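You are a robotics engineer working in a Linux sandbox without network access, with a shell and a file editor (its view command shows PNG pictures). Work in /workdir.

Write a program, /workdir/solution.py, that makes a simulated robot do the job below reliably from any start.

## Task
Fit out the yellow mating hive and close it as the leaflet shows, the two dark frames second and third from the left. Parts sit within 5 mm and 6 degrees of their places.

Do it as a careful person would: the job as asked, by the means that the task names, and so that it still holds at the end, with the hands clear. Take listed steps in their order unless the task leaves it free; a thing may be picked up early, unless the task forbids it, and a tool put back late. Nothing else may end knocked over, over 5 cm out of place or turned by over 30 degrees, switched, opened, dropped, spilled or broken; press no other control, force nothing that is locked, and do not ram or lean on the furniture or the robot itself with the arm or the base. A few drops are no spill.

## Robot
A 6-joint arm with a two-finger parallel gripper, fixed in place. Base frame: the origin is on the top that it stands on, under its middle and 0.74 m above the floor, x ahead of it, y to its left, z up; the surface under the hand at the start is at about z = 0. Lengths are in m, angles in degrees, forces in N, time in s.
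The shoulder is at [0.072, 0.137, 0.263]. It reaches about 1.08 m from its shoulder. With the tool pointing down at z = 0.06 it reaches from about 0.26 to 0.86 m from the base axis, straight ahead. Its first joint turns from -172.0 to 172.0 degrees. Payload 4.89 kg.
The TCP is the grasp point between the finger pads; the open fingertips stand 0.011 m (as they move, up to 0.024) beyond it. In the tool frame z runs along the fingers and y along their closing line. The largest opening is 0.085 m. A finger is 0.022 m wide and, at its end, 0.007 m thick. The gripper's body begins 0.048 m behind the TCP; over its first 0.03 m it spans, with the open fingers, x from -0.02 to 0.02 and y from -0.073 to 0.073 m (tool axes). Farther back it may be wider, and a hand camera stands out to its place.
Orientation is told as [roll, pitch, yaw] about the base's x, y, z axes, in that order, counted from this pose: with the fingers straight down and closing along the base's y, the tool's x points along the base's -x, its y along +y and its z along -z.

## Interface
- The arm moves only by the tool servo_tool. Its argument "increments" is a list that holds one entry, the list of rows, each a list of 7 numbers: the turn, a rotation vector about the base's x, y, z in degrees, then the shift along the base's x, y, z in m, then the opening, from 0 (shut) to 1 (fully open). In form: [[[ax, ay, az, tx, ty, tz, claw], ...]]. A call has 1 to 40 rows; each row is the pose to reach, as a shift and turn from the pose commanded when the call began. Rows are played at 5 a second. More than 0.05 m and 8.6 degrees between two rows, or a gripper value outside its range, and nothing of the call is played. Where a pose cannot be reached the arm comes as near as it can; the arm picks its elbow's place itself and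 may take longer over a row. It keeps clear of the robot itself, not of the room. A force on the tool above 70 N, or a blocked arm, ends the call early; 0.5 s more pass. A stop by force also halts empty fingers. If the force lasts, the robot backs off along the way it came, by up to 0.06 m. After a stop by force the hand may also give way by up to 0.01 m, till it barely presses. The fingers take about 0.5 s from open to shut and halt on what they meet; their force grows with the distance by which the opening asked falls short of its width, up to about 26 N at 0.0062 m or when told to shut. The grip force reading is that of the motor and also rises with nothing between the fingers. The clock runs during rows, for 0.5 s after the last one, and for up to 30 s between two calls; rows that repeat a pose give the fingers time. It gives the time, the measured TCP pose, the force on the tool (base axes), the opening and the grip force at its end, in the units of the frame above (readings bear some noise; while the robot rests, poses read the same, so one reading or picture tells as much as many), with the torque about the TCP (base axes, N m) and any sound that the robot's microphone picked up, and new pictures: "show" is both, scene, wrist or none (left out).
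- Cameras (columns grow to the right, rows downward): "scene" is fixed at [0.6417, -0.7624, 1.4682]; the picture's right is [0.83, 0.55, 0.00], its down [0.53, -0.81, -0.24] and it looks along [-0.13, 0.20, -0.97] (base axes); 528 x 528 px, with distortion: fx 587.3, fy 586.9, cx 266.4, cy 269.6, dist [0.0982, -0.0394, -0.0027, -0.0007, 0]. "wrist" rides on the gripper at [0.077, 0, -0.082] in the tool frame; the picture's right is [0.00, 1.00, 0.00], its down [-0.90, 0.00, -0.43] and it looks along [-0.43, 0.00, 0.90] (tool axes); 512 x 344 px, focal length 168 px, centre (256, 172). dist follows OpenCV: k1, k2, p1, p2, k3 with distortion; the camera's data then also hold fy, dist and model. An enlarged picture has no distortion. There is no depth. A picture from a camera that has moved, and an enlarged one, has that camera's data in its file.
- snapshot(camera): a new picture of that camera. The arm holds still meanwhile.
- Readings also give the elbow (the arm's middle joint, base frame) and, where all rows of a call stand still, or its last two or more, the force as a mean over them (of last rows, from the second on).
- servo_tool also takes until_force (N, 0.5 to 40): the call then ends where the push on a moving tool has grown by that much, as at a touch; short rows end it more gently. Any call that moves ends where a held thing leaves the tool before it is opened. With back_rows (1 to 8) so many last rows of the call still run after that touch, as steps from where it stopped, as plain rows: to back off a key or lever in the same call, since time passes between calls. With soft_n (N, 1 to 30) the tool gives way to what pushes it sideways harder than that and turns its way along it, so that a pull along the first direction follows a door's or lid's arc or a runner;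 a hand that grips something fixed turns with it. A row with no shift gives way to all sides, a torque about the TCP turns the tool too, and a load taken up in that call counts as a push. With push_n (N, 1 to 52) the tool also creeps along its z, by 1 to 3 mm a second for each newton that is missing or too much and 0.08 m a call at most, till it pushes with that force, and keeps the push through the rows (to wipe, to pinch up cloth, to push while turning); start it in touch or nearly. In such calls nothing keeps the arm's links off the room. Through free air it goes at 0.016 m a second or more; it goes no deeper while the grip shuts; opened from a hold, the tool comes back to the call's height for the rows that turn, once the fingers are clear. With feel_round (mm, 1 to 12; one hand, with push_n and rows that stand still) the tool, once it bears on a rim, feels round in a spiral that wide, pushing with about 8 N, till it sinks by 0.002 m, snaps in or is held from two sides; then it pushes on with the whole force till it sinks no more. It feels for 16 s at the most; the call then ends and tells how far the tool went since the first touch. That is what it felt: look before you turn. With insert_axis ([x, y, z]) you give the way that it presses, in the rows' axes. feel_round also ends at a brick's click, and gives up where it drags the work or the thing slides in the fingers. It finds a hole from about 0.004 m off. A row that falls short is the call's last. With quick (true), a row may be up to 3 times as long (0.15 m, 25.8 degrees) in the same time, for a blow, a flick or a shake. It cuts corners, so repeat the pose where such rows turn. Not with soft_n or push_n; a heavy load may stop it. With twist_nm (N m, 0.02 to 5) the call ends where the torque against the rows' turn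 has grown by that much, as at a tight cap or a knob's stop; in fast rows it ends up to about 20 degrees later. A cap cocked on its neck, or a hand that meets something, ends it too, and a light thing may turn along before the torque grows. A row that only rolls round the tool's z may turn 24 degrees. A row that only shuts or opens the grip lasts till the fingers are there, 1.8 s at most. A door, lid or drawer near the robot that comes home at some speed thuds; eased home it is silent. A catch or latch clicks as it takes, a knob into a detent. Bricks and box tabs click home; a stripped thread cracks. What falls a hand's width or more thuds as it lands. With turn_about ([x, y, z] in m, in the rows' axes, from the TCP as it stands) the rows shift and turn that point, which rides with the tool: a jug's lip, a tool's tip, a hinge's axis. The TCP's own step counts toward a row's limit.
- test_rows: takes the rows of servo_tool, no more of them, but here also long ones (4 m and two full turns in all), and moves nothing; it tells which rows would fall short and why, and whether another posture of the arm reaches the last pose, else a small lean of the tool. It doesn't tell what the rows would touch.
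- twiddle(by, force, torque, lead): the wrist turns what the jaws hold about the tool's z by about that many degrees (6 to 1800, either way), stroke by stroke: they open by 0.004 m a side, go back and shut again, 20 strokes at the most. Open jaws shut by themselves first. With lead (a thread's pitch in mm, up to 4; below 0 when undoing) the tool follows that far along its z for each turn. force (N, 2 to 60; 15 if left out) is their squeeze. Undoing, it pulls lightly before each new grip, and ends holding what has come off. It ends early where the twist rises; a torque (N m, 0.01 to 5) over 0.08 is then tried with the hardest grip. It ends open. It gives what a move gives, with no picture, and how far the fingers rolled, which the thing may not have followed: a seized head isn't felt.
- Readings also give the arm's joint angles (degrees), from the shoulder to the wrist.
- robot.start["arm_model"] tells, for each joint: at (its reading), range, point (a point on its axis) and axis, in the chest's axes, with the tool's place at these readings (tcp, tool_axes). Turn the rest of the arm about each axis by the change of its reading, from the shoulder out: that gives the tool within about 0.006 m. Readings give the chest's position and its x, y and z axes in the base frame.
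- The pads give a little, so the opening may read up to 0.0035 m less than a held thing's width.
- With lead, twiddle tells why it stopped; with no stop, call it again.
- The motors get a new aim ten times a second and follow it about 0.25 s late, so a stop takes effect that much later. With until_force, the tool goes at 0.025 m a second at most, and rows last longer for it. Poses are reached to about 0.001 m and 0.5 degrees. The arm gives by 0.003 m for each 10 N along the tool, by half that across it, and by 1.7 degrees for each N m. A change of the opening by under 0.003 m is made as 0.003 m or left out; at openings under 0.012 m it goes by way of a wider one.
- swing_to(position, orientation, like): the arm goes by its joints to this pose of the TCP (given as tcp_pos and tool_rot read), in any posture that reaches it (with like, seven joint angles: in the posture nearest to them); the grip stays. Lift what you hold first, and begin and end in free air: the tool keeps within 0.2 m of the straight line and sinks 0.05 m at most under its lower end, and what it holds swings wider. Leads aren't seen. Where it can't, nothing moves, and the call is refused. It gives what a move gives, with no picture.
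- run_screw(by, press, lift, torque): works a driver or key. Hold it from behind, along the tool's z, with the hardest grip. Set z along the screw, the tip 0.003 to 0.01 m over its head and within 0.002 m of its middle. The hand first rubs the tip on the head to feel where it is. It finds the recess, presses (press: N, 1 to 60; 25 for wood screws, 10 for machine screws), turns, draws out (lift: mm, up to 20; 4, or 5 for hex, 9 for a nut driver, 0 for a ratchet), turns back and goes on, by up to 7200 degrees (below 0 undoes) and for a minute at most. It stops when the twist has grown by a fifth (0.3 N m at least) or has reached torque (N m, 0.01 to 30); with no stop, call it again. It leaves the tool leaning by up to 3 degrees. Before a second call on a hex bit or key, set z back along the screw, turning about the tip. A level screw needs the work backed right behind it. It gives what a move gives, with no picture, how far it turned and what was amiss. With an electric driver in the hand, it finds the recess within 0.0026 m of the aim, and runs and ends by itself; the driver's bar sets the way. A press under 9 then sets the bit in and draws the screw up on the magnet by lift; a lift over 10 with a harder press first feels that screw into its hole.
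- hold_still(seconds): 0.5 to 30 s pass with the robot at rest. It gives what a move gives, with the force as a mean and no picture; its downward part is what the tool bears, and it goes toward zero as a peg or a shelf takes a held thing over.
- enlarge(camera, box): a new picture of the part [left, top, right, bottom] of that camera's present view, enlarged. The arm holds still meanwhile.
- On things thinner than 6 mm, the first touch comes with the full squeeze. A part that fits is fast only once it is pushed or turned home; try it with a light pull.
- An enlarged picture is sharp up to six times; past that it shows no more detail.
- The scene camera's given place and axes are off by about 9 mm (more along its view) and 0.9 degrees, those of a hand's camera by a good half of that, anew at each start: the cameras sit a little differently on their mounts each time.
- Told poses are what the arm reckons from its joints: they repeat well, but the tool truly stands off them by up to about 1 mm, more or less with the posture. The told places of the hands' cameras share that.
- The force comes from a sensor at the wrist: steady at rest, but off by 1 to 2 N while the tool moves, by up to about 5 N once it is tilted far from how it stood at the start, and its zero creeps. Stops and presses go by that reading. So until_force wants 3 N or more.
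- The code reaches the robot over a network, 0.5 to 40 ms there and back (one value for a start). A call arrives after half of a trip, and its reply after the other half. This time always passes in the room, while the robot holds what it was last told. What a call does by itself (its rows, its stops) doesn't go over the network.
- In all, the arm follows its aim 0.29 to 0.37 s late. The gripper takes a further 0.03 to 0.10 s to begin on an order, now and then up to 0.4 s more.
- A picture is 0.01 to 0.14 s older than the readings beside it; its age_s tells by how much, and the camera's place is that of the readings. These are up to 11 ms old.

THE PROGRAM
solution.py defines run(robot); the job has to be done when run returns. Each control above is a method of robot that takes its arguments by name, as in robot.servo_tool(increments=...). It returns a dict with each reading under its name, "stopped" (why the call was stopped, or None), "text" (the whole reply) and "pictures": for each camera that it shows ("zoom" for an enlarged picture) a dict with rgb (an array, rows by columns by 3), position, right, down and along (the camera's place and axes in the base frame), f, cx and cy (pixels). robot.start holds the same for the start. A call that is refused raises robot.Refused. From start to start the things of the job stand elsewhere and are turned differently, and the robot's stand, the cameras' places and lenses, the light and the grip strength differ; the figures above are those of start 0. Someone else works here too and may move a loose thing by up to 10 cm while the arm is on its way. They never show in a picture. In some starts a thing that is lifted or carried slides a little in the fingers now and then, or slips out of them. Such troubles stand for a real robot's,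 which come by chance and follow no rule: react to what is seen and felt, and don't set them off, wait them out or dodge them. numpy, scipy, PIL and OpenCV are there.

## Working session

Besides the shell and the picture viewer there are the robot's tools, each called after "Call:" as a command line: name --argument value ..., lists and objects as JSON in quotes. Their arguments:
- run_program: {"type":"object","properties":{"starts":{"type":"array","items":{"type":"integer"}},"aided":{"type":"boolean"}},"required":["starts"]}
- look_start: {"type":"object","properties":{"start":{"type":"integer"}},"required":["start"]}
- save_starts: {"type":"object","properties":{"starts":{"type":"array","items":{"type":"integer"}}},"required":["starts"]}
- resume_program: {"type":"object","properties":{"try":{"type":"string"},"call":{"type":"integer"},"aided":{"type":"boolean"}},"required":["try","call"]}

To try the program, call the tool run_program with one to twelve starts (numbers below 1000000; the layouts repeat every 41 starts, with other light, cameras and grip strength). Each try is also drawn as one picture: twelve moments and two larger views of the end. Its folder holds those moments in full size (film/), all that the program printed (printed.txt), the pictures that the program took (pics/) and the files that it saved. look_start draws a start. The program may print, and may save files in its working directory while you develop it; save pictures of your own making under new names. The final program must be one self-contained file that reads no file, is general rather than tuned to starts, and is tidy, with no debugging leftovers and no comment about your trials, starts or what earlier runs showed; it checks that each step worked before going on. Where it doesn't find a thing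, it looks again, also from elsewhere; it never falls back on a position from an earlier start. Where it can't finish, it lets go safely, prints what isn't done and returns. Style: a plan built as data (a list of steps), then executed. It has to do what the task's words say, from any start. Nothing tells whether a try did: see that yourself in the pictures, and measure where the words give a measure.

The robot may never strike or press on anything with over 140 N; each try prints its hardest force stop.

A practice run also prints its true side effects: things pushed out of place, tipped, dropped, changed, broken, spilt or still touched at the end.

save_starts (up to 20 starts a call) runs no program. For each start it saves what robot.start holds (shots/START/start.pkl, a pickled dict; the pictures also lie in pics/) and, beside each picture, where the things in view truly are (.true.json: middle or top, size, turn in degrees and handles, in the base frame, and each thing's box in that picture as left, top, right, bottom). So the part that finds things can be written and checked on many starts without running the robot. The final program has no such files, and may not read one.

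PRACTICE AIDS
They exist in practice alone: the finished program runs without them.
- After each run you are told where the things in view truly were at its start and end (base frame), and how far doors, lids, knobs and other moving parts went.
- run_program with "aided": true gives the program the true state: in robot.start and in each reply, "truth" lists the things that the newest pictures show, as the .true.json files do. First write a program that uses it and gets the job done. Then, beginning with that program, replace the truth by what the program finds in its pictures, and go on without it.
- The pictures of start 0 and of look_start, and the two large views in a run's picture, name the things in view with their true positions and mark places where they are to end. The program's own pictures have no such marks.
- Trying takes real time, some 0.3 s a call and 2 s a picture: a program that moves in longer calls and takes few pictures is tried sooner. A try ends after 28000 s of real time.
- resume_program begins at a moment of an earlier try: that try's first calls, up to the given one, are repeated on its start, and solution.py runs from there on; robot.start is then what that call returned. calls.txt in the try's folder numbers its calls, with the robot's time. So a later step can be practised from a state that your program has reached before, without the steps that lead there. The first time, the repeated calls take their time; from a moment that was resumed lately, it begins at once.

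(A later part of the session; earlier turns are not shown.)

```bash
cd /workdir && cat src/d_shapes.py src/e_sight.py
```

```text
# ---------------------------------------------------------------- what the things look like

NOTCHES = [-97.1 + 31.06 * i for i in range(5)]
EXCLUDER_NOTCH, FEEDER_X, ENTRANCE_X = 56.1, 91.0, -35.0
FLOOR_Z, RIM_Z, SPACER_Z, LEDGE_Z = 12.0, 98.0, 104.3, 110.6
BIG_HOLE_X, SMALL_HOLE_X = 90.0, -50.6


def hive_solids():
    """The hive body: x runs to the right for someone who faces the entrance, y away from them."""
    solids = [box("pale", (-125, 125), (-62.4, 62.4), (0, FLOOR_Z)),
              box("pale", (ENTRANCE_X - 50, ENTRANCE_X + 50), (-100, -62.4), (0, FLOOR_Z))]
    stops = [-113] + [x + side for x in NOTCHES for side in (-8.8, 8.8)]
    stops += [EXCLUDER_NOTCH - 6.8, EXCLUDER_NOTCH + 6.8, 113]
    for sign in (-1, 1):
        wall = sign * 52.1, sign * 62.4
        solids.append(box("yellow", (-115, 115), wall, (FLOOR_Z, RIM_Z)))
        solids.append(box("yellow", (sign * 115, sign * 125), (-62.4, 62.4), (FLOOR_Z, LEDGE_Z)))
        lip = [(121.1, LEDGE_Z), (125, LEDGE_Z), (125, 117.8), (123.9, 117.8), (121.1, 114)]
        solids.append(prism("yellow", "y", (-62.4, 62.4), [(sign * x, z) for x, z in lip]))
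        post = [(58.5, RIM_Z), (62.4, RIM_Z), (62.4, 117.8), (61.5, 117.8), (58.5, 114)]
        solids += [prism("yellow", "x", xs, [(sign * y, z) for y, z in post]) for xs in both(110, 121.1)]
        for a, b in zip(stops[::2], stops[1::2]):
            solids.append(prism("pale", "y", wall, [(a, RIM_Z), (b, RIM_Z), (b, 101), (b - 3, SPACER_Z),
                                                    (a + 3, SPACER_Z), (a, 101)]))
        guide = [(25.8, FLOOR_Z), (32.1, FLOOR_Z), (32.1, 48.3), (28.3, 48.3), (25.8, 45.5)]
        solids.append(prism("pale", "y", (-73.5, -62.4), [(ENTRANCE_X + sign * x, z) for x, z in guide]))
        solids.append(prism("pale", "x", (ENTRANCE_X + sign * 19, ENTRANCE_X + sign * 25.8),
                            [(-73.5, FLOOR_Z), (-69.4, FLOOR_Z), (-69.4, 45.5), (-72, 48.3), (-73.5, 48.3)]))
    colour, disc = drum("cloth", [(40, -62.9), (40, -62.4)], 60.2, 53, sides=16)
    return solids + [(colour, disc[:, [0, 2, 1]])]


def sheet_solids():
    """The leaflet's sheet, in strips; it leans back by 30 degrees."""
    face = np.linspace((-96.8, 2.8), (53.3, 265.4), 4)
    return [prism("white", "x", (-210, 210), [a, b, b + (2.9, -1.6), a + (2.9, -1.6)]) for a, b in zip(face, face[1:])]


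RACK_NOTCHES = [-112.5 + 45 * i for i in range(6)]


def rack_solids():
    solids = [box("dark", (-149, 149), (-249, 71), (0, 8))]
    for ys in both(51.5, 62):
        solids.append(box("dark", (-134, 134), ys, (79, 92)))
        solids += [box("dark", (x - 13.5, x + 13.5), ys, (92, 99)) for x in range(-90, 91, 45)]
        solids += [box("dark", xs, ys, (8, 99)) for xs in both(120, 134)]
    return solids


HIVE = Shape(hive_solids())
SHEET = Shape(sheet_solids())
LEAFLET = Shape(sheet_solids() + [box("white", (-210, 210), (-95, 96), (0, 4))]
                + [prism("white", "x", xs, [(-93, 4), (96, 4), (26, 213)]) for xs in both(124, 127)])
RACK = Shape(rack_solids())
TRAY = Shape([box("dark", (-149, 149), (-159.6, 159.6), (0, 8)), drum("dark", [(26, 8), (26, 53.5)], 35.5, 119, 16),
              drum("black", [(13, 53.5), (13, 53.6)], 35.5, 119, 16)]
             + [box("dark", (16, 75), (25 + a, 25 + b), (8, 25)) for a, b in both(3, 8.8)])
BASIN = Shape([box("white", (-140, 140), (-105, 105), (0, 5)), drum("cloth", [(150, 5), (130, 50)], sides=8)]
              + [box("white", (-145, 145), ys, (5, 98)) for ys in both(105, 111)]
              + [box("white", xs, (-105, 105), (5, 98)) for xs in both(140, 146)])
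STAND = Shape([box("black", (-140, 155), (-215, 150), (70, 100)), drum("black", [(260, 0), (260, 70)], sides=12),
               drum("black", [(150, 100), (130, 330)], 60, 0, 12), drum("black", [(90, 100), (90, 900)], -90, -160, 8)])
UPPER_LIMB = Shape([drum("white", [(120, -490), (120, 65)], 0, 138, 8), box("black", (-60, 60), (0, 205), (-485, -365))])
SLIDE = Shape([box("red", (-25, 25), (-4.8, 0), (9.4, 50)), box("red", (-7.5, 7.5), (-27.7, -4.8), (34.3, 50))]
              + [prism("red", "y", (-4.8, 0), [(k * 6, 9.4), (k * 25, 9.4), (k * 25, 1.5), (k * 23.5, 0), (k * 6, 0)])
                 for k in (-1, 1)])
FEEDER = Shape([box("green", (-20.5, 20.5), (-50, 50), (0, 3)), box("green", (-17.5, 17.5), (-5, 5), (3, 96))]
               + [box("green", xs, (-50, 50), (3, 60)) for xs in both(17.5, 20.5)]
               + [box("green", (-17.5, 17.5), ys, (3, 60)) for ys in both(47, 50)])
CANDY = Shape([box("white", (-14.2, 14.2), (-16.7, 16.7), (0, 89.7))])
EXCLUDER = Shape([box("blue", (-6, 6), (-60, 60), (82, 94)), box("blue", (-1.5, 1.5), (-50, 50), (0, 82))])
PALE_FRAME = Shape([box("pale", (-8, 8), (-60, 60), (76, 88)), box("pale", (-6, 6), (-49, 49), (0, 6)),
                    box("wax", (-3, 3), (-43, 43), (6, 76))] + [box("pale", (-6, 6), ys, (6, 76)) for ys in both(43, 49)])
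DARK_FRAME = Shape([box("brown", (-8, 8), (-60, 60), (76, 88)), box("comb", (-6, 6), (-49, 49), (0, 76))])
CROWN = Shape([box("pale", (-120, 120), (-57.5, 57.5), (0, 8)), box("brown", (-20, 34), (-8, 8), (8, 22)),
               drum("dark", [(24, -0.05), (24, 8.05)], BIG_HOLE_X, sides=16),
               drum("dark", [(14, -0.05), (14, 8.05)], SMALL_HOLE_X, sides=16)])
CORK = Shape([drum("cork", [(32, 6), (32, 19.5), (29.5, 21)]), drum("cork", [(21, 0), (22, 6)])])
CAGE = Shape([drum("orange", [(22, 44), (22, 56.5), (19, 58)]), drum("orange", [(12, 0), (12, 44)], sides=16)])
ROOF = Shape([box("pine", (-134, 134), (-71.5, 71.5), (42, 47)), box("pale", (-93, 93), (-9, 9), (47, 62))]
             + [box("pine", xs, (-71.5, 71.5), (0, 42)) for xs in both(129, 134)]
             + [box("pine", (-129, 129), ys, (0, 42)) for ys in both(66.5, 71.5)])

FULL_OPENING = 0.085


def fingertip(opening):
    """How far the fingertips stand beyond the TCP: they swing forward as they shut."""
    return np.sqrt(0.0571 ** 2 - (opening / 2 - 0.005) ** 2) - 0.0323


@lru_cache(maxsize=None)
def hand_shape(opening_mm):
    half, tip = opening_mm / 2, fingertip(opening_mm * MM) / MM
    solids = [box("black", (-30, 30), (-38, 38), (-100, -64)), drum("black", [(80, -150), (80, -100)], sides=12),
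              box("black", (40, 100), (-45, 45), (-120, -80))]
    for sign in (-1, 1):
        for width, outline in (
                (11, [(half, tip), (half + 7, tip), (half + 8, tip - 37.5), (half, tip - 37.5)]),
                (11, [(half + 7, tip - 8), (half + 12.5, tip - 10), (half + 30, tip - 50), (half + 1, tip - 50)]),
                (19.5, [(half + 2, tip - 41), (half + 14, tip - 41), (20, -82), (6, -76)]),
                (14, [(half + 29, tip - 48), (half + 16, tip - 52), (30, -92), (66 + half / 6, -92), (66 + half / 6, -70)])):
            solids.append(prism("black", "x", (-width, width), [(sign * y, z) for y, z in outline]))
    return Shape(solids)


def hand(opening):
    return hand_shape(round(opening / MM))


PAD_FACE = [(-11, -26.9), (11, -26.9), (11, 8.6), (9, 10.6), (-9, 10.6), (-11, 8.6)]
OPEN_PADS = Shape([prism(colour, "y", ys, PAD_FACE) for colour, span in (("black", (42.65, 43.9)), ("blue", (43.9, 50.1)))
                   for ys in both(*span)])


# ---------------------------------------------------------------- matching solids to pictures

class Camera:
    """What is learnt about the wrist camera: how it sits on its mount, and its colour cast."""

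    AS_MOUNTED = np.diag(np.array([6 * MM] * 3 + [0.008] * 3) ** -2.0)

    def __init__(self, picture):
        self.size, self.focal = np.array(picture["rgb"].shape[1::-1]), picture["f"]
        self.correction, self.certainty, self.palette = np.zeros(6), self.AS_MOUNTED, None

    def balance(self, views):
        """Learn the colour cast from the table top in these views."""
        ground = np.array([(r * np.cos(a), r * np.sin(a), 0) for r in np.arange(0.3, 0.95, 0.015)
                           for a in np.radians(np.arange(-80, 30, 1.5))])
        samples = [view.sample(view.project(ground)[None], 1)[0, view.frames(view.project(ground))] for view in views]
        self.palette = make_palette(white_balance(np.vstack(samples)))

    def chances(self, rgb, colours):
        """The chance that each pixel shows the colour of that number."""
        code = np.clip(rgb, 0, 255).astype(np.int32) >> 2
        return self.palette[code[..., 0] << 12 | code[..., 1] << 6 | code[..., 2], colours]


class View:
    """A picture, with the place it was taken from and the hand (and its load) in the foreground."""

    def __init__(self, picture, camera, foreground):
        self.camera, self.foreground, self.rgb = camera, foreground, picture["rgb"]
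        self.focal, self.centre = picture["f"], np.array([picture["cx"], picture["cy"]]) - 0.5
        self.size = np.array(self.rgb.shape[1::-1])
        self.mount = shift(*picture["position"])
        axes = np.column_stack([picture[axis] for axis in ("right", "down", "along")])
        self.mount[:3, :3] = Rotation.from_matrix(axes).as_matrix()
        self.blurs = {}

    @property
    def pose(self):
        return self.mount @ twist(self.camera.correction)

    def in_front_of(self, shape):
        return [body for body in self.foreground if body[0] is not shape]

    def project(self, points):
        local = apply(inverse(self.pose), points)
        return self.centre + self.focal * local[..., :2] / np.maximum(local[..., 2:], 1e-4)

    def frames(self, pixels, margin=3):
        return ((pixels > margin) & (pixels < self.size - 1 - margin)).all(-1)

    @cached_property
    def free_range(self):
        """For blocks of 8 by 8 pixels: how far the view is free of the foreground."""
        columns, rows = np.meshgrid(*(np.arange(0, size, 8) + 3.5 for size in self.size))
        rays = unit(np.column_stack([(np.column_stack([columns.ravel(), rows.ravel()]) - self.centre) / self.focal,
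                                     np.ones(rows.size)]))
        eyes = [(shape, inverse(pose) @ self.pose) for shape, pose in self.foreground]
        ranges = np.min([shape.cast(eye[:3, 3], rays @ eye[:3, :3].T)[0] for shape, eye in eyes], axis=0)
        return minimum_filter(ranges.reshape(rows.shape), 3)

    def shows(self, points, pixels):
        blocks = pixels.clip(0, self.size - 1).astype(int) // 8
        ranges = np.linalg.norm(points - self.mount[:3, 3], axis=-1)
        return self.frames(pixels) & (ranges < self.free_range[blocks[..., 1], blocks[..., 0]])

    def sample(self, pixels, blur):
        blur = round(max(blur, 0.6), 1)
        if blur not in self.blurs:
            self.blurs[blur] = cv2.GaussianBlur(self.rgb.astype(np.float32), (0, 0), blur)
        return cv2.remap(self.blurs[blur], pixels.astype(np.float32), None, cv2.INTER_CUBIC,
                         borderMode=cv2.BORDER_REPLICATE)


def unhidden(points, origin, bodies):
    """Which of the points show from `origin` past the (shape, pose) bodies."""
    free = np.ones(len(points), bool)
    ranges = np.linalg.norm(points - origin, axis=1)
    rays = unit(points - origin)
    for shape, pose in bodies:
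        middle = apply(pose, shape.middle) - origin
        near = free & (np.linalg.norm(np.cross(rays, middle), axis=1) < shape.radius)
        if near.any():
            free[near] = shape.cast(apply(inverse(pose), origin), rays[near] @ pose[:3, :3])[0] > ranges[near] - MM
    return free


def visible_edges(view, shape, pose, others):
    origin = view.pose[:3, 3]
    pixel = np.linalg.norm(apply(pose, shape.middle) - origin) / view.focal
    points, across, colours = shape.outline(apply(inverse(pose), origin), max(4 * pixel, shape.radius / 40))
    keep = view.frames(view.project(apply(pose, points)))
    keep[keep] = unhidden(apply(pose, points[keep]), origin, view.in_front_of(shape) + others)
    return points[keep], across[keep], colours[keep]


def seek_edges(view, pixels, normals, colours, width):
    """Along each normal: how far off an edge between the expected colours lies, how sure that is, and how well lit."""
    step = max(0.5, width / 4)
    offsets = step * np.arange(-14, 15)
    lines = pixels[:, None] + offsets[:, None] * normals[:, None]
    aside = 1.5 * step * normals[:, None, ::-1] * [1, -1]
    profile = sum(view.sample(lines + k * aside, 0.7 * step) for k in (-1, 0, 1)) / 3
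    slope = np.linalg.norm(profile[:, 2:] - profile[:, :-2], axis=2)
    before, here, after = slope[:, 2:-4], slope[:, 3:-3], slope[:, 4:-2]
    at = offsets[4:-4] + step * np.clip(0.5 * (before - after) / np.minimum(before - 2 * here + after, -1e-6), -1, 1)
    strength = np.where((here > before) & (here >= after), here ** 2 / (here ** 2 + 7 ** 2), 0)
    reach = int(np.clip(round(2 / step), 2, 4))
    agreement = 1.0
    for side, seen in enumerate((profile[:, 4 - reach:25 - reach], profile[:, 4 + reach:25 + reach])):
        chance = view.camera.chances(seen, colours[:, [side]].clip(0) + (colours[:, [side]] < 0) * colours[:, [1 - side]])
        agreement = agreement * np.where(colours[:, [side]] < 0, 1 - 0.75 * chance, 0.05 + 0.95 * chance)
    weights = strength * agreement * np.exp(-0.5 * (at / width) ** 2)
    light = np.clip((profile[:, 14 - reach:15 + reach].max((1, 2)) - 45) / 70, 0.08, 1)
    return (weights * at).sum(1) / (weights.sum(1) + 1e-9), weights.max(1), light


Match = namedtuple("Match", "pose quality")


def fit(shape, pose, views, leeway, reach, others=(), pivot=None, calibrate=False):
    """Move the shape till its edges lie on those in the views.

    `leeway` is how far it may be off, in three shifts (mm) and three turns along and about the axes
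    of `pivot`; `reach` is how far edges are first looked for. With `calibrate`, the camera's mount
    is fitted too.
    """
    camera, others = views[0].camera, list(others)
    pivot = shift(*apply(pose, shape.middle)) if pivot is None else pivot
    axes, hinge = pivot[:3, :3], apply(inverse(pose), pivot[:3, 3])
    prior = block_diag(np.diag(np.multiply(leeway, [MM] * 3 + [np.radians(1)] * 3) ** -2.0),
                       camera.certainty * (1 if calibrate else 1e10))
    moved = np.zeros(12)
    widths = list(np.geomspace(reach, 0.4 * MM, 2 + int(2.5 * np.log(reach / (0.4 * MM))))) + [0.4 * MM]
    for round_, width in enumerate([reach] + widths):
        if round_ % 3 == 0:
            edges = [visible_edges(view, shape, pose, others) for view in views]
        middle = apply(pose, hinge)
        normal, pull, scores = prior.copy(), -prior @ moved, [np.zeros((0, 2))]
        for view, (points, across, colours) in zip(views, edges):
            if len(points) < 4:
                continue
            points, across = apply(pose, points), across @ pose[:3, :3].T
            eye = view.pose
            pixel = np.linalg.norm(points - eye[:3, 3], axis=1).mean() / view.focal
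            pixels = view.project(points)
            motion = (view.project(points + 1e-5 * across) - pixels) / 1e-5
            tangent = view.project(points + 1e-5 * np.cross(across, unit(points - eye[:3, 3]))) - pixels
            normals = unit(tangent[:, ::-1] * [1, -1])
            gain = (motion * normals).sum(1)
            normals, gain = normals * np.sign(gain)[:, None], np.abs(gain)
            offsets, sure, light = seek_edges(view, pixels, normals, colours, max(width / pixel, 1.2))
            rows = np.hstack([across @ axes, np.cross(points - middle, across) @ axes,
                              -across @ eye[:3, :3], -np.cross(points - eye[:3, 3], across) @ eye[:3, :3]])
            noise = (0.6 * pixel) ** 2 + (0.3 * MM) ** 2 + (0.5 * width) ** 2
            weights = sure / (sure + 0.2) * min(1, 60 / len(points)) / noise
            normal += rows.T @ (rows * weights[:, None])
            pull += rows.T @ (weights * offsets / gain)
            scores.append(np.column_stack([sure * light, light])[colours[:, 0] != colours[:, 1]])
        step = np.linalg.solve(normal, pull)
        moved += step
        pose = shift(*middle) @ twist(np.concatenate([axes @ step[:3], axes @ step[3:6]])) @ shift(*-middle) @ pose
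        if calibrate:
            camera.correction = camera.correction + step[6:]
            camera.certainty = np.linalg.inv(np.linalg.inv(normal)[6:, 6:])
    found, expected = np.vstack(scores).sum(0)
    return Match(pose, found / (expected + 5))
```

```bash
cd /workdir && cat src/f_search.py src/g_arm.py src/h_bench.py
```

```text
# ---------------------------------------------------------------- searching the table top

def resting(shape, attitude):
    """The pose of a shape in that attitude, with its middle over the origin and its foot at z = 0."""
    middle = apply(attitude, shape.middle)
    return shift(-middle[0], -middle[1], -apply(attitude, shape.corners)[:, 2].min()) @ attitude


def template(shape, pose, cell):
    """Weighted points that should show a colour, and points round the outline that should not."""
    count = int(shape.radius / cell) + 3
    grid = np.mgrid[-count:count + 1, -count:count + 1, 2:3].reshape(3, -1).T * [cell, cell, shape.radius]
    eyes = [shift(*apply(pose, shape.middle)) @ turn("z", azimuth) @ turn("x", lean)
            for azimuth, lean in [(0, 0)] + [(azimuth, 30) for azimuth in range(0, 360, 60)]]
    surface = []
    for eye in eyes:
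        local = inverse(pose) @ eye
        reach, face = shape.cast(apply(local, grid), np.tile(-local[:3, 2], (len(grid), 1)))
        hit = np.isfinite(reach)
        surface.append(np.column_stack([apply(eye, grid[hit]) - reach[hit, None] * eye[:3, 2], shape.colours[face[hit]]]))
    top, around = surface[0], apply(eyes[0], grid)[:, :2]
    apart = np.linalg.norm(around[:, None] - top[:, :2], axis=2)
    ring = (apart.min(1) > 1.2 * cell) & (apart.min(1) < 2.6 * cell)
    outside = np.column_stack([around[ring], top[apart[ring].argmin(1), 2:]])
    inside = top[apart[ring].min(0) < 3.7 * cell]
    groups = [np.random.default_rng(0).permutation(group)[:120] for group in (np.vstack(surface), inside, outside)]
    weights = [np.full(len(group), weight / len(group)) for group, weight in zip(groups, (0.5, 0.5, -0.7))]
    return np.vstack(groups)[:, :3], np.vstack(groups)[:, 3].astype(int), np.concatenate(weights)


def colour_slice(views, xs, ys, height, colour):
    """The chance of a colour at each point of a level plane, as a mean over the views."""
    plane = np.stack(np.broadcast_arrays(xs[:, None], ys, height), axis=-1)
    total, count = 0.0, 0.8
    for view in views:
        pixels = view.project(plane).clip(-9, 9999)
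        shows = view.shows(plane, pixels)
        total, count = total + shows * view.camera.chances(view.sample(pixels, 0.7), colour), count + shows
    return (total / count).astype(np.float32)


def search(shape, attitudes, views, centre, span, floor, most):
    """The likeliest poses of a shape that rests at the height `floor`, within `span` of `centre`."""
    cell = np.clip(shape.radius / 13, 0.0025, 0.012)
    inner, margin = int(span / cell), int(shape.radius / cell) + 5
    xs, ys = (middle + cell * np.arange(-inner - margin, inner + margin + 1) for middle in centre[:2])
    layer = lru_cache(None)(lambda level, colour: colour_slice(views, xs, ys, floor + level * 2 * cell, colour))
    found = []
    for attitude in attitudes:
        pose = resting(shape, attitude)
        points, colours, weights = template(shape, pose, cell)
        layers = [weight * layer(level, colour) for level, colour, weight
                  in zip(np.round(points[:, 2] / (2 * cell)), colours, weights)]
        yaws = np.arange(0, 360, 8)
        scores = np.zeros((len(yaws), 2 * inner + 1, 2 * inner + 1), np.float32)
        for score, yaw in zip(scores, yaws):
            for image, (i, j) in zip(layers, np.round(apply(turn("z", yaw), points)[:, :2] / cell).astype(int) + margin):
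                score += image[i:i + 2 * inner + 1, j:j + 2 * inner + 1]
        peaks = np.argwhere((scores == maximum_filter(scores, (7, 9, 9), mode=("wrap", "nearest", "nearest"))) & (scores > 0.06))
        found += [(scores[k, i, j], shift(xs[i + margin], ys[j + margin], floor) @ turn("z", yaws[k]) @ pose)
                  for k, i, j in peaks]
    poses = []
    for _, pose in sorted(found, key=lambda item: -item[0]):
        if len(poses) < most and all(misfit(shape, pose, other) > 1.7 * cell for other in poses):
            poses.append(pose)
    return poses


def misfit(shape, pose, other):
    """How far the shape in one pose sticks out of itself in the other; none for a turn that it is alike in."""
    return shape.distance(apply(inverse(other) @ pose, shape.corners)).max()


def cover(shape, pose, views, others=()):
    """How far the surface of a shape has its own colours in the views, from 0 to 1."""
    chances = [np.zeros(3)]
    for view in views:
        eye = view.pose[:3, 3]
        aims = np.random.default_rng(0).uniform(shape.low, shape.high, (150, 3))
        rays = unit(aims - apply(inverse(pose), eye))
        reach, face = shape.cast(apply(inverse(pose), eye), rays)
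        hit = np.isfinite(reach)
        points, colours = eye + reach[hit, None] * rays[hit] @ pose[:3, :3].T, shape.colours[face[hit]]
        keep = view.frames(view.project(points)) & unhidden(points, eye, view.in_front_of(shape) + list(others))
        if keep.any():
            chances.append(view.camera.chances(view.sample(view.project(points[keep])[None], 0.7)[0], colours[keep]))
    return np.concatenate(chances).mean()


# ---------------------------------------------------------------- the arm

HUB = np.array([0.06, 0.0, 0.263])
UPPER_ARM, FOREARM, SIDE_STEP, WRIST_STEP, TOOL_LENGTH = 0.425, 0.392, 0.134, 0.1, 0.242
JOINT_LIMITS = np.array([(-165, 165), (-85, 105), (16, 158), (-55, 260), (20, 160), (-170, 170)]).T
DOWN = turn("y", 180)
CAMERA_IN_TOOL = shift(0.077, 0, -0.082) @ turn("y", -25.5) @ turn("z", 90)


def arm_frames(joints):
    """The frames of the shoulder, elbow, wrist, wrist centre and tool."""
    shoulder = shift(*HUB) @ turn("z", joints[0])
    elbow = shoulder @ turn("y", joints[1]) @ shift(z=UPPER_ARM)
    wrist = elbow @ turn("y", joints[2]) @ shift(z=FOREARM) @ turn("y", -joints[3])
    centre = wrist @ shift(WRIST_STEP, SIDE_STEP)
    tool = centre @ turn("x", 90 - joints[4]) @ turn("z", -joints[5]) @ DOWN @ shift(z=TOOL_LENGTH)
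    return shoulder, elbow, wrist, centre, tool


def tool_pose(joints):
    return arm_frames(joints)[-1]


def joints_for(tool):
    """The joint angles that give this pose of the tool, or None."""
    centre = tool[:3, 3] - TOOL_LENGTH * tool[:3, 2] - HUB
    radius = np.hypot(*centre[:2])
    if radius < SIDE_STEP + 0.05:
        return None
    base = heading(centre) - np.degrees(np.arcsin(SIDE_STEP / radius))
    axes = turn("z", -base) @ tool @ DOWN
    pitch, lean, roll = np.arctan2(axes[0, 2], axes[2, 2]), -np.arcsin(axes[1, 2]), np.arctan2(axes[1, 0], axes[1, 1])
    out = np.sqrt(radius ** 2 - SIDE_STEP ** 2) - WRIST_STEP * np.cos(pitch)
    up = centre[2] + WRIST_STEP * np.sin(pitch)
    bend = np.arccos(np.clip((out ** 2 + up ** 2 - UPPER_ARM ** 2 - FOREARM ** 2) / (2 * UPPER_ARM * FOREARM), -1, 1))
    lift = np.arctan2(out, up) - np.arctan2(FOREARM * np.sin(bend), UPPER_ARM + FOREARM * np.cos(bend))
    joints = np.array([base, *np.degrees([lift, bend, lift + bend - pitch, np.pi / 2 - lean, -roll])])
    return joints if ((joints > JOINT_LIMITS[0]) & (joints < JOINT_LIMITS[1])).all() else None


def limbs(joints):
    """The arm as capsules: end, end and radius."""
    shoulder, elbow, wrist, centre, tool = arm_frames(joints)
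    ends = [(shoulder, (0, 0.06, 0), shoulder, (0, 0.158, 0), 0.064), (shoulder, (0, 0.138, 0), elbow, (0, 0.138, 0), 0.074),
            (elbow, (0, 0.007, 0), wrist, (0, 0.007, 0), 0.055), (wrist, (0, -0.03, 0), wrist, (0, 0.15, 0), 0.05),
            (centre, (-0.12, 0, 0), centre, (0.02, 0, 0), 0.05), (tool, (0, 0, -0.27), tool, (0, 0, -0.17), 0.05)]
    return [(apply(a, at_a), apply(b, at_b), radius) for a, at_a, b, at_b, radius in ends]


def raised(joints, carried, height):
    """Joint angles at which the hand and its load are at least that high: straight up, where the arm reaches."""
    tool = tool_pose(joints)
    lack = max(0.0, height - min(apply(tool @ pose, shape.corners)[:, 2].min() for shape, pose in carried))
    above = joints_for(shift(z=lack) @ tool)
    if above is not None and np.abs(above - joints).max() < 60:
        return above
    return joints - np.array([0, 1, 0, 1, 0, 0]) * np.degrees(lack / np.hypot(*(tool[:2, 3] - HUB[:2])))


def capsule_gap(points, start, end, radius):
    run = end - start
    along = np.clip((points - start) @ run / (run @ run), 0, 1)
    return np.sqrt(((points - start - along[:, None] * run) ** 2).sum(1).min()) - radius


class Room:
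    """The (shape, pose) bodies that are to be kept clear of, with the table and the robot's stand."""

    ENOUGH = 0.03

    def __init__(self, bodies):
        self.bodies, self.sweeps = list(bodies) + [(STAND, np.eye(4))], {}
        self.wires = [apply(pose, shape.wire) for shape, pose in self.bodies]
        self.lows, self.highs = (np.array([end(wire, axis=0) for wire in self.wires]) for end in (np.min, np.max))

    def near(self, points, reach):
        return np.flatnonzero(((points.min(0) - reach < self.highs) & (points.max(0) + reach > self.lows)).all(1))

    def gap_to(self, shape, pose, enough=ENOUGH, table=True):
        corners = apply(pose, shape.corners)
        gaps = [gap(shape, pose, *self.bodies[i], enough) for i in self.near(corners, enough)]
        return min(gaps + [enough] + [corners[:, 2].min()] * table)

    def gap_to_arm(self, joints, carried=()):
        """The clearance of the limbs beyond the shoulder from the bodies, and from what the wrist carries."""
        least, tool = self.ENOUGH, tool_pose(joints)
        for number, (start, end, radius) in enumerate(limbs(joints)[1:]):
            wires = [self.wires[i] for i in self.near(np.array([start, end]), radius + self.ENOUGH)
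                     if number > 0 or self.bodies[i][0] is not STAND]
            wires += [apply(tool @ pose, shape.wire[::3]) for shape, pose in carried if number < 2]
            least = min([least, min(start[2], end[2]) - radius] + [capsule_gap(wire, start, end, radius) for wire in wires])
        return least

    def gap_to_shoulder(self, base):
        if base not in self.sweeps:
            shoulder = limbs([base, 0, 90, 90, 90, 0])[0]
            self.sweeps[base] = min([self.ENOUGH] + [capsule_gap(wire, *shoulder) for wire in self.wires[:-1]])
        return self.sweeps[base]

    def lets_turn(self, start, goal):
        """Whether the base can turn from one angle to the other without its shoulder sweeping anything."""
        least = min(0.002, self.gap_to_shoulder(round(start)) - 0.0005)
        return all(self.gap_to_shoulder(round(base)) > least for base in np.linspace(start, goal, int(abs(goal - start) / 4) + 2))

    def clearance(self, joints, carried):
        """The clearance of the whole robot; that of the big limbs counts threefold."""
        tool = tool_pose(joints)
        return min([3 * self.gap_to_arm(joints, carried)] + [self.gap_to(shape, tool @ pose) for shape, pose in carried])

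    def route(self, start, goal, carried):
        """Joint angles to pass through on a free way from start to goal, or None. Long ways pass over the parts."""
        short = np.linalg.norm((tool_pose(start) - tool_pose(goal))[:3, 3]) < 0.06
        ways = [[start, raised(start, carried, height), raised(goal, carried, height), goal]
                for height in (0.0, 0.125, 0.15, 0.19, 0.24, 0.31) if height or short]
        ways.append([start, *(np.array([end[0], 0, 80, 80, 90, end[5]]) for end in (start, goal)), goal])
        at_ends = min(self.clearance(end, carried) for end in (start, goal))
        for margin in (min(0.02, at_ends - 0.003), min(0.008, at_ends - 0.005)):
            for way in ways if self.lets_turn(start[0], goal[0]) else ():
                steps = np.vstack([np.linspace(a, b, int(np.abs(b - a).max() / 2) + 2) for a, b in zip(way, way[1:])])
                if all(self.clearance(joints, carried) > margin for joints in steps[::2]):
                    return steps
        return None


class Arm:
    """Moves the robot and keeps its latest readings."""

    def __init__(self, robot):
        self.robot, self.opening = robot, FULL_OPENING
        self.note(robot.start)

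    def note(self, reply):
        self.reply, self.width = reply, reply["grip_width"]
        self.pose = shift(*reply["tcp_pos"])
        self.pose[:3, :3] = Rotation.from_euler("xyz", reply["tool_rot"], degrees=True).as_matrix() @ DOWN[:3, :3]
        self.joints = np.delete(reply["joint angles"], 2)
        return reply.get("stopped")

    def play(self, poses, **guards):
        """Pass through the poses, one a row. Tells why the robot stopped on the way, if it did."""
        origin, rows = self.pose, []
        for number, pose in enumerate(poses, 1):
            rows.append([*rotation_between(origin, pose), *(pose - origin)[:3, 3], self.opening / FULL_OPENING])
            if len(rows) == 40 or np.linalg.norm(rows[-1][:3]) > 150 or number == len(poses):
                stopped = self.note(self.robot.servo_tool(increments=[np.array(rows).tolist()], **guards))
                if stopped:
                    return stopped
                origin, rows = pose, []
        return None

    def follow(self, poses, speed, **guards):
        """Go along a chain of poses, easing in and out."""
        poses = [self.pose] + list(poses)
        lengths = [max(np.linalg.norm((b - a)[:3, 3]), np.linalg.norm(rotation_between(a, b)) / 200, 1e-6)
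                   for a, b in zip(poses, poses[1:])]
        marks = np.concatenate([[0], np.cumsum(lengths)])
        count = int(marks[-1] / (speed * 0.2)) + (3 if speed > 0.03 else 1)
        paces = np.minimum(np.minimum(np.arange(1, count + 1), np.arange(count, 0, -1)), 3 if speed > 0.03 else 1)
        at = np.minimum(marks[-1] * np.cumsum(paces) / paces.sum(), marks[-1])
        rows = np.tile(np.eye(4), (count, 1, 1))
        rows[:, :3, :3] = Slerp(marks, Rotation.from_matrix(np.array(poses)[:, :3, :3]))(at).as_matrix()
        rows[:, :3, 3] = np.column_stack([np.interp(at, marks, np.array(poses)[:, axis, 3]) for axis in range(3)])
        return self.play([*rows, rows[-1]], **guards)

    def move(self, pose, speed=0.08, **guards):
        return self.follow([pose], speed, **guards)

    def swing(self, steps, speed=0.17):
        stopped = self.follow([tool_pose(joints) for joints in steps[1:]], speed)
        if stopped:
            raise Trouble(f"the arm was stopped on its way ({stopped})")

    def set_fingers(self, opening):
        self.opening = float(np.clip(opening, 0, FULL_OPENING))
        return self.play([self.pose] * 3)

    def straighten_wrist(self):
        """Bring the wrist to the posture that joints_for plans with, in short swings that leave the base alone."""
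        if self.joints[4] > 0:
            return
        for joints in np.linspace(self.joints, joints_for(self.pose), 6)[1:]:
            pose = tool_pose(joints)
            orientation = Rotation.from_matrix((pose @ DOWN)[:3, :3]).as_euler("xyz", degrees=True)
            self.note(self.robot.swing_to(position=pose[:3, 3].tolist(), orientation=orientation.tolist(),
                                          like=np.insert(joints, 2, 0).tolist()))


# ---------------------------------------------------------------- getting about and taking pictures

class Bench:
    """The robot at its table, and what it knows of the things there."""

    def __init__(self, robot):
        self.robot, self.arm, self.camera = robot, Arm(robot), Camera(robot.start["pictures"]["wrist"])
        self.things = [Thing(name) for name, kind in KINDS.items() for _ in range(kind.count)]
        self.hive, self.leaflet = self.first("hive"), self.first("leaflet")
        self.load, self.load_pose, self.load_width = None, None, None
        self.leaflet_home, self.wide_views = None, []

    def first(self, name):
        return next(thing for thing in self.things if thing.name == name)

    def known(self):
        return [thing for thing in self.things if thing.pose is not None]

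    def riders(self, thing):
        """What moves with a thing: with the hive, the parts that are seated in it."""
        return [other for other in self.things if thing is self.hive and other.seat is not None]

    def settle(self, thing, pose):
        thing.pose = pose
        for rider in self.riders(thing):
            rider.pose = pose @ rider.seat

    def seat(self, thing):
        """Count a part as belonging to the hive from now on."""
        thing.seat = inverse(self.hive.pose) @ thing.pose
        self.hive.looks = joined([(self.hive.looks, np.eye(4)), (thing.shape, thing.seat)])

    def bodies(self, *without):
        return [(thing.shape, thing.pose) for thing in self.known() if thing is not self.load and thing not in without]

    def carried(self):
        """The hand and its load, in the tool's frame."""
        if self.load is None:
            return [(hand(self.arm.opening), np.eye(4))]
        return [(hand(max(self.arm.width, 0)), np.eye(4)), (self.load.shape, self.load_pose)]

    def travel(self, joints):
        """Go to these joint angles if there is a free way."""
        steps = Room(self.bodies()).route(self.arm.joints, joints, self.carried())
        if steps is not None:
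            self.arm.swing(steps, 0.13 if self.load else 0.2)
        return steps is not None

    def picture(self, points=None):
        """A picture from where the hand is, enlarged on the points as far as they fit in."""
        size, zoom = self.camera.size, 1
        if points is not None:
            local = apply(inverse(self.arm.pose @ CAMERA_IN_TOOL @ twist(self.camera.correction)), points)
            pixels = size / 2 + self.camera.focal * local[:, :2] / local[:, 2:].clip(0.01)
            low, high = pixels.min(0).clip(0, size), pixels.max(0).clip(0, size)
            zoom = min(5, (size / (high - low + 16)).min())
        if zoom < 1.15:
            picture = self.robot.snapshot(camera="wrist")["pictures"]["wrist"]
        else:
            corner = ((low + high - size / zoom) / 2).clip(0, size - size / zoom)
            frame = [int(value) for value in (*corner, *(corner + size / zoom))]
            picture = self.robot.enlarge(camera="wrist", box=frame)["pictures"]["zoom"]
        robot = [(STAND, np.eye(4)), (UPPER_LIMB, arm_frames(self.arm.joints)[1])]
        return View(picture, self.camera, [(shape, self.arm.pose @ pose) for shape, pose in self.carried()] + robot)

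    def overlook(self, reach, height, target):
        """A wide picture of the target from high up, taken without turning the arm's base."""
        centre = shift(*apply(shift(*HUB) @ turn("z", self.arm.joints[0]), (reach, SIDE_STEP, height)))
        options = []
        for yaw, pitch in itertools.product(range(0, 360, 15), range(-40, 51, 10)):
            tool = centre @ turn("z", yaw) @ turn("y", pitch) @ DOWN @ shift(z=TOOL_LENGTH)
            joints, eye = joints_for(tool), tool @ CAMERA_IN_TOOL @ turn("x", 15)
            if joints is not None and joints[1] < 30:
                miss = angle_between(eye[:3, 2], target - eye[:3, 3])
                options.append((miss + 0.03 * np.abs(joints - self.arm.joints).max(), joints))
        self.arm.swing(np.linspace(self.arm.joints, min(options, key=lambda option: option[0])[1], 60), 0.2)
        return self.picture()

    def look_at(self, points, count, subject=(), earlier=()):
        """Pictures of the points from as different sides as can be reached."""
        centre = (points.min(0) + points.max(0)) / 2
        nearest = 0.22 + 0.7 * np.linalg.norm(points - centre, axis=1).max()
        probes = centre + 0.4 * (points[::max(1, len(points) // 8)] - centre)
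        others, room, options = self.bodies(*subject), Room(self.bodies()), []
        for azimuth, lean, far in itertools.product(range(0, 360, 30), (15, 33), (1, 1.4, 1.9)):
            stand = shift(*centre) @ turn("z", azimuth) @ turn("x", 180 + lean) @ shift(z=-nearest * far)
            hidden = 1 - unhidden(probes, stand[:3, 3], others).mean()
            for roll in range(0, 360, 45):
                eye = stand @ turn("z", roll) @ turn("x", -10)
                joints = joints_for(eye @ inverse(CAMERA_IN_TOOL))
                if joints is not None:
                    options.append((0.8 * far + 3 * hidden + max(0, angle_between(tool_pose(joints)[:3, 2], (0, 0, -1)) - 30) / 30,
                                    eye, joints))
        views = []
        for _ in range(count):
            eyes = [view.pose for view in [*earlier, *views]]

            def cost(option):
                alike = sum(1.5 * np.exp(-(angle_between(option[1][:3, 3] - centre, eye[:3, 3] - centre) / 35) ** 2)
                            + 0.6 * np.exp(-(angle_between(option[1][:3, 1], eye[:3, 1]) / 60) ** 2) for eye in eyes)
                return option[0] + alike + np.abs((option[2] - self.arm.joints) * [2, 1, 1, 1, 1, 1]).max() / 300

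            free = (joints for _, _, joints in sorted(options, key=cost)
                    if room.clearance(joints, self.carried()) > 0.025 and room.lets_turn(self.arm.joints[0], joints[0]))
            if any(self.travel(joints) for joints in itertools.islice(free, 12)):
                views.append(self.picture(points))
        return views
```

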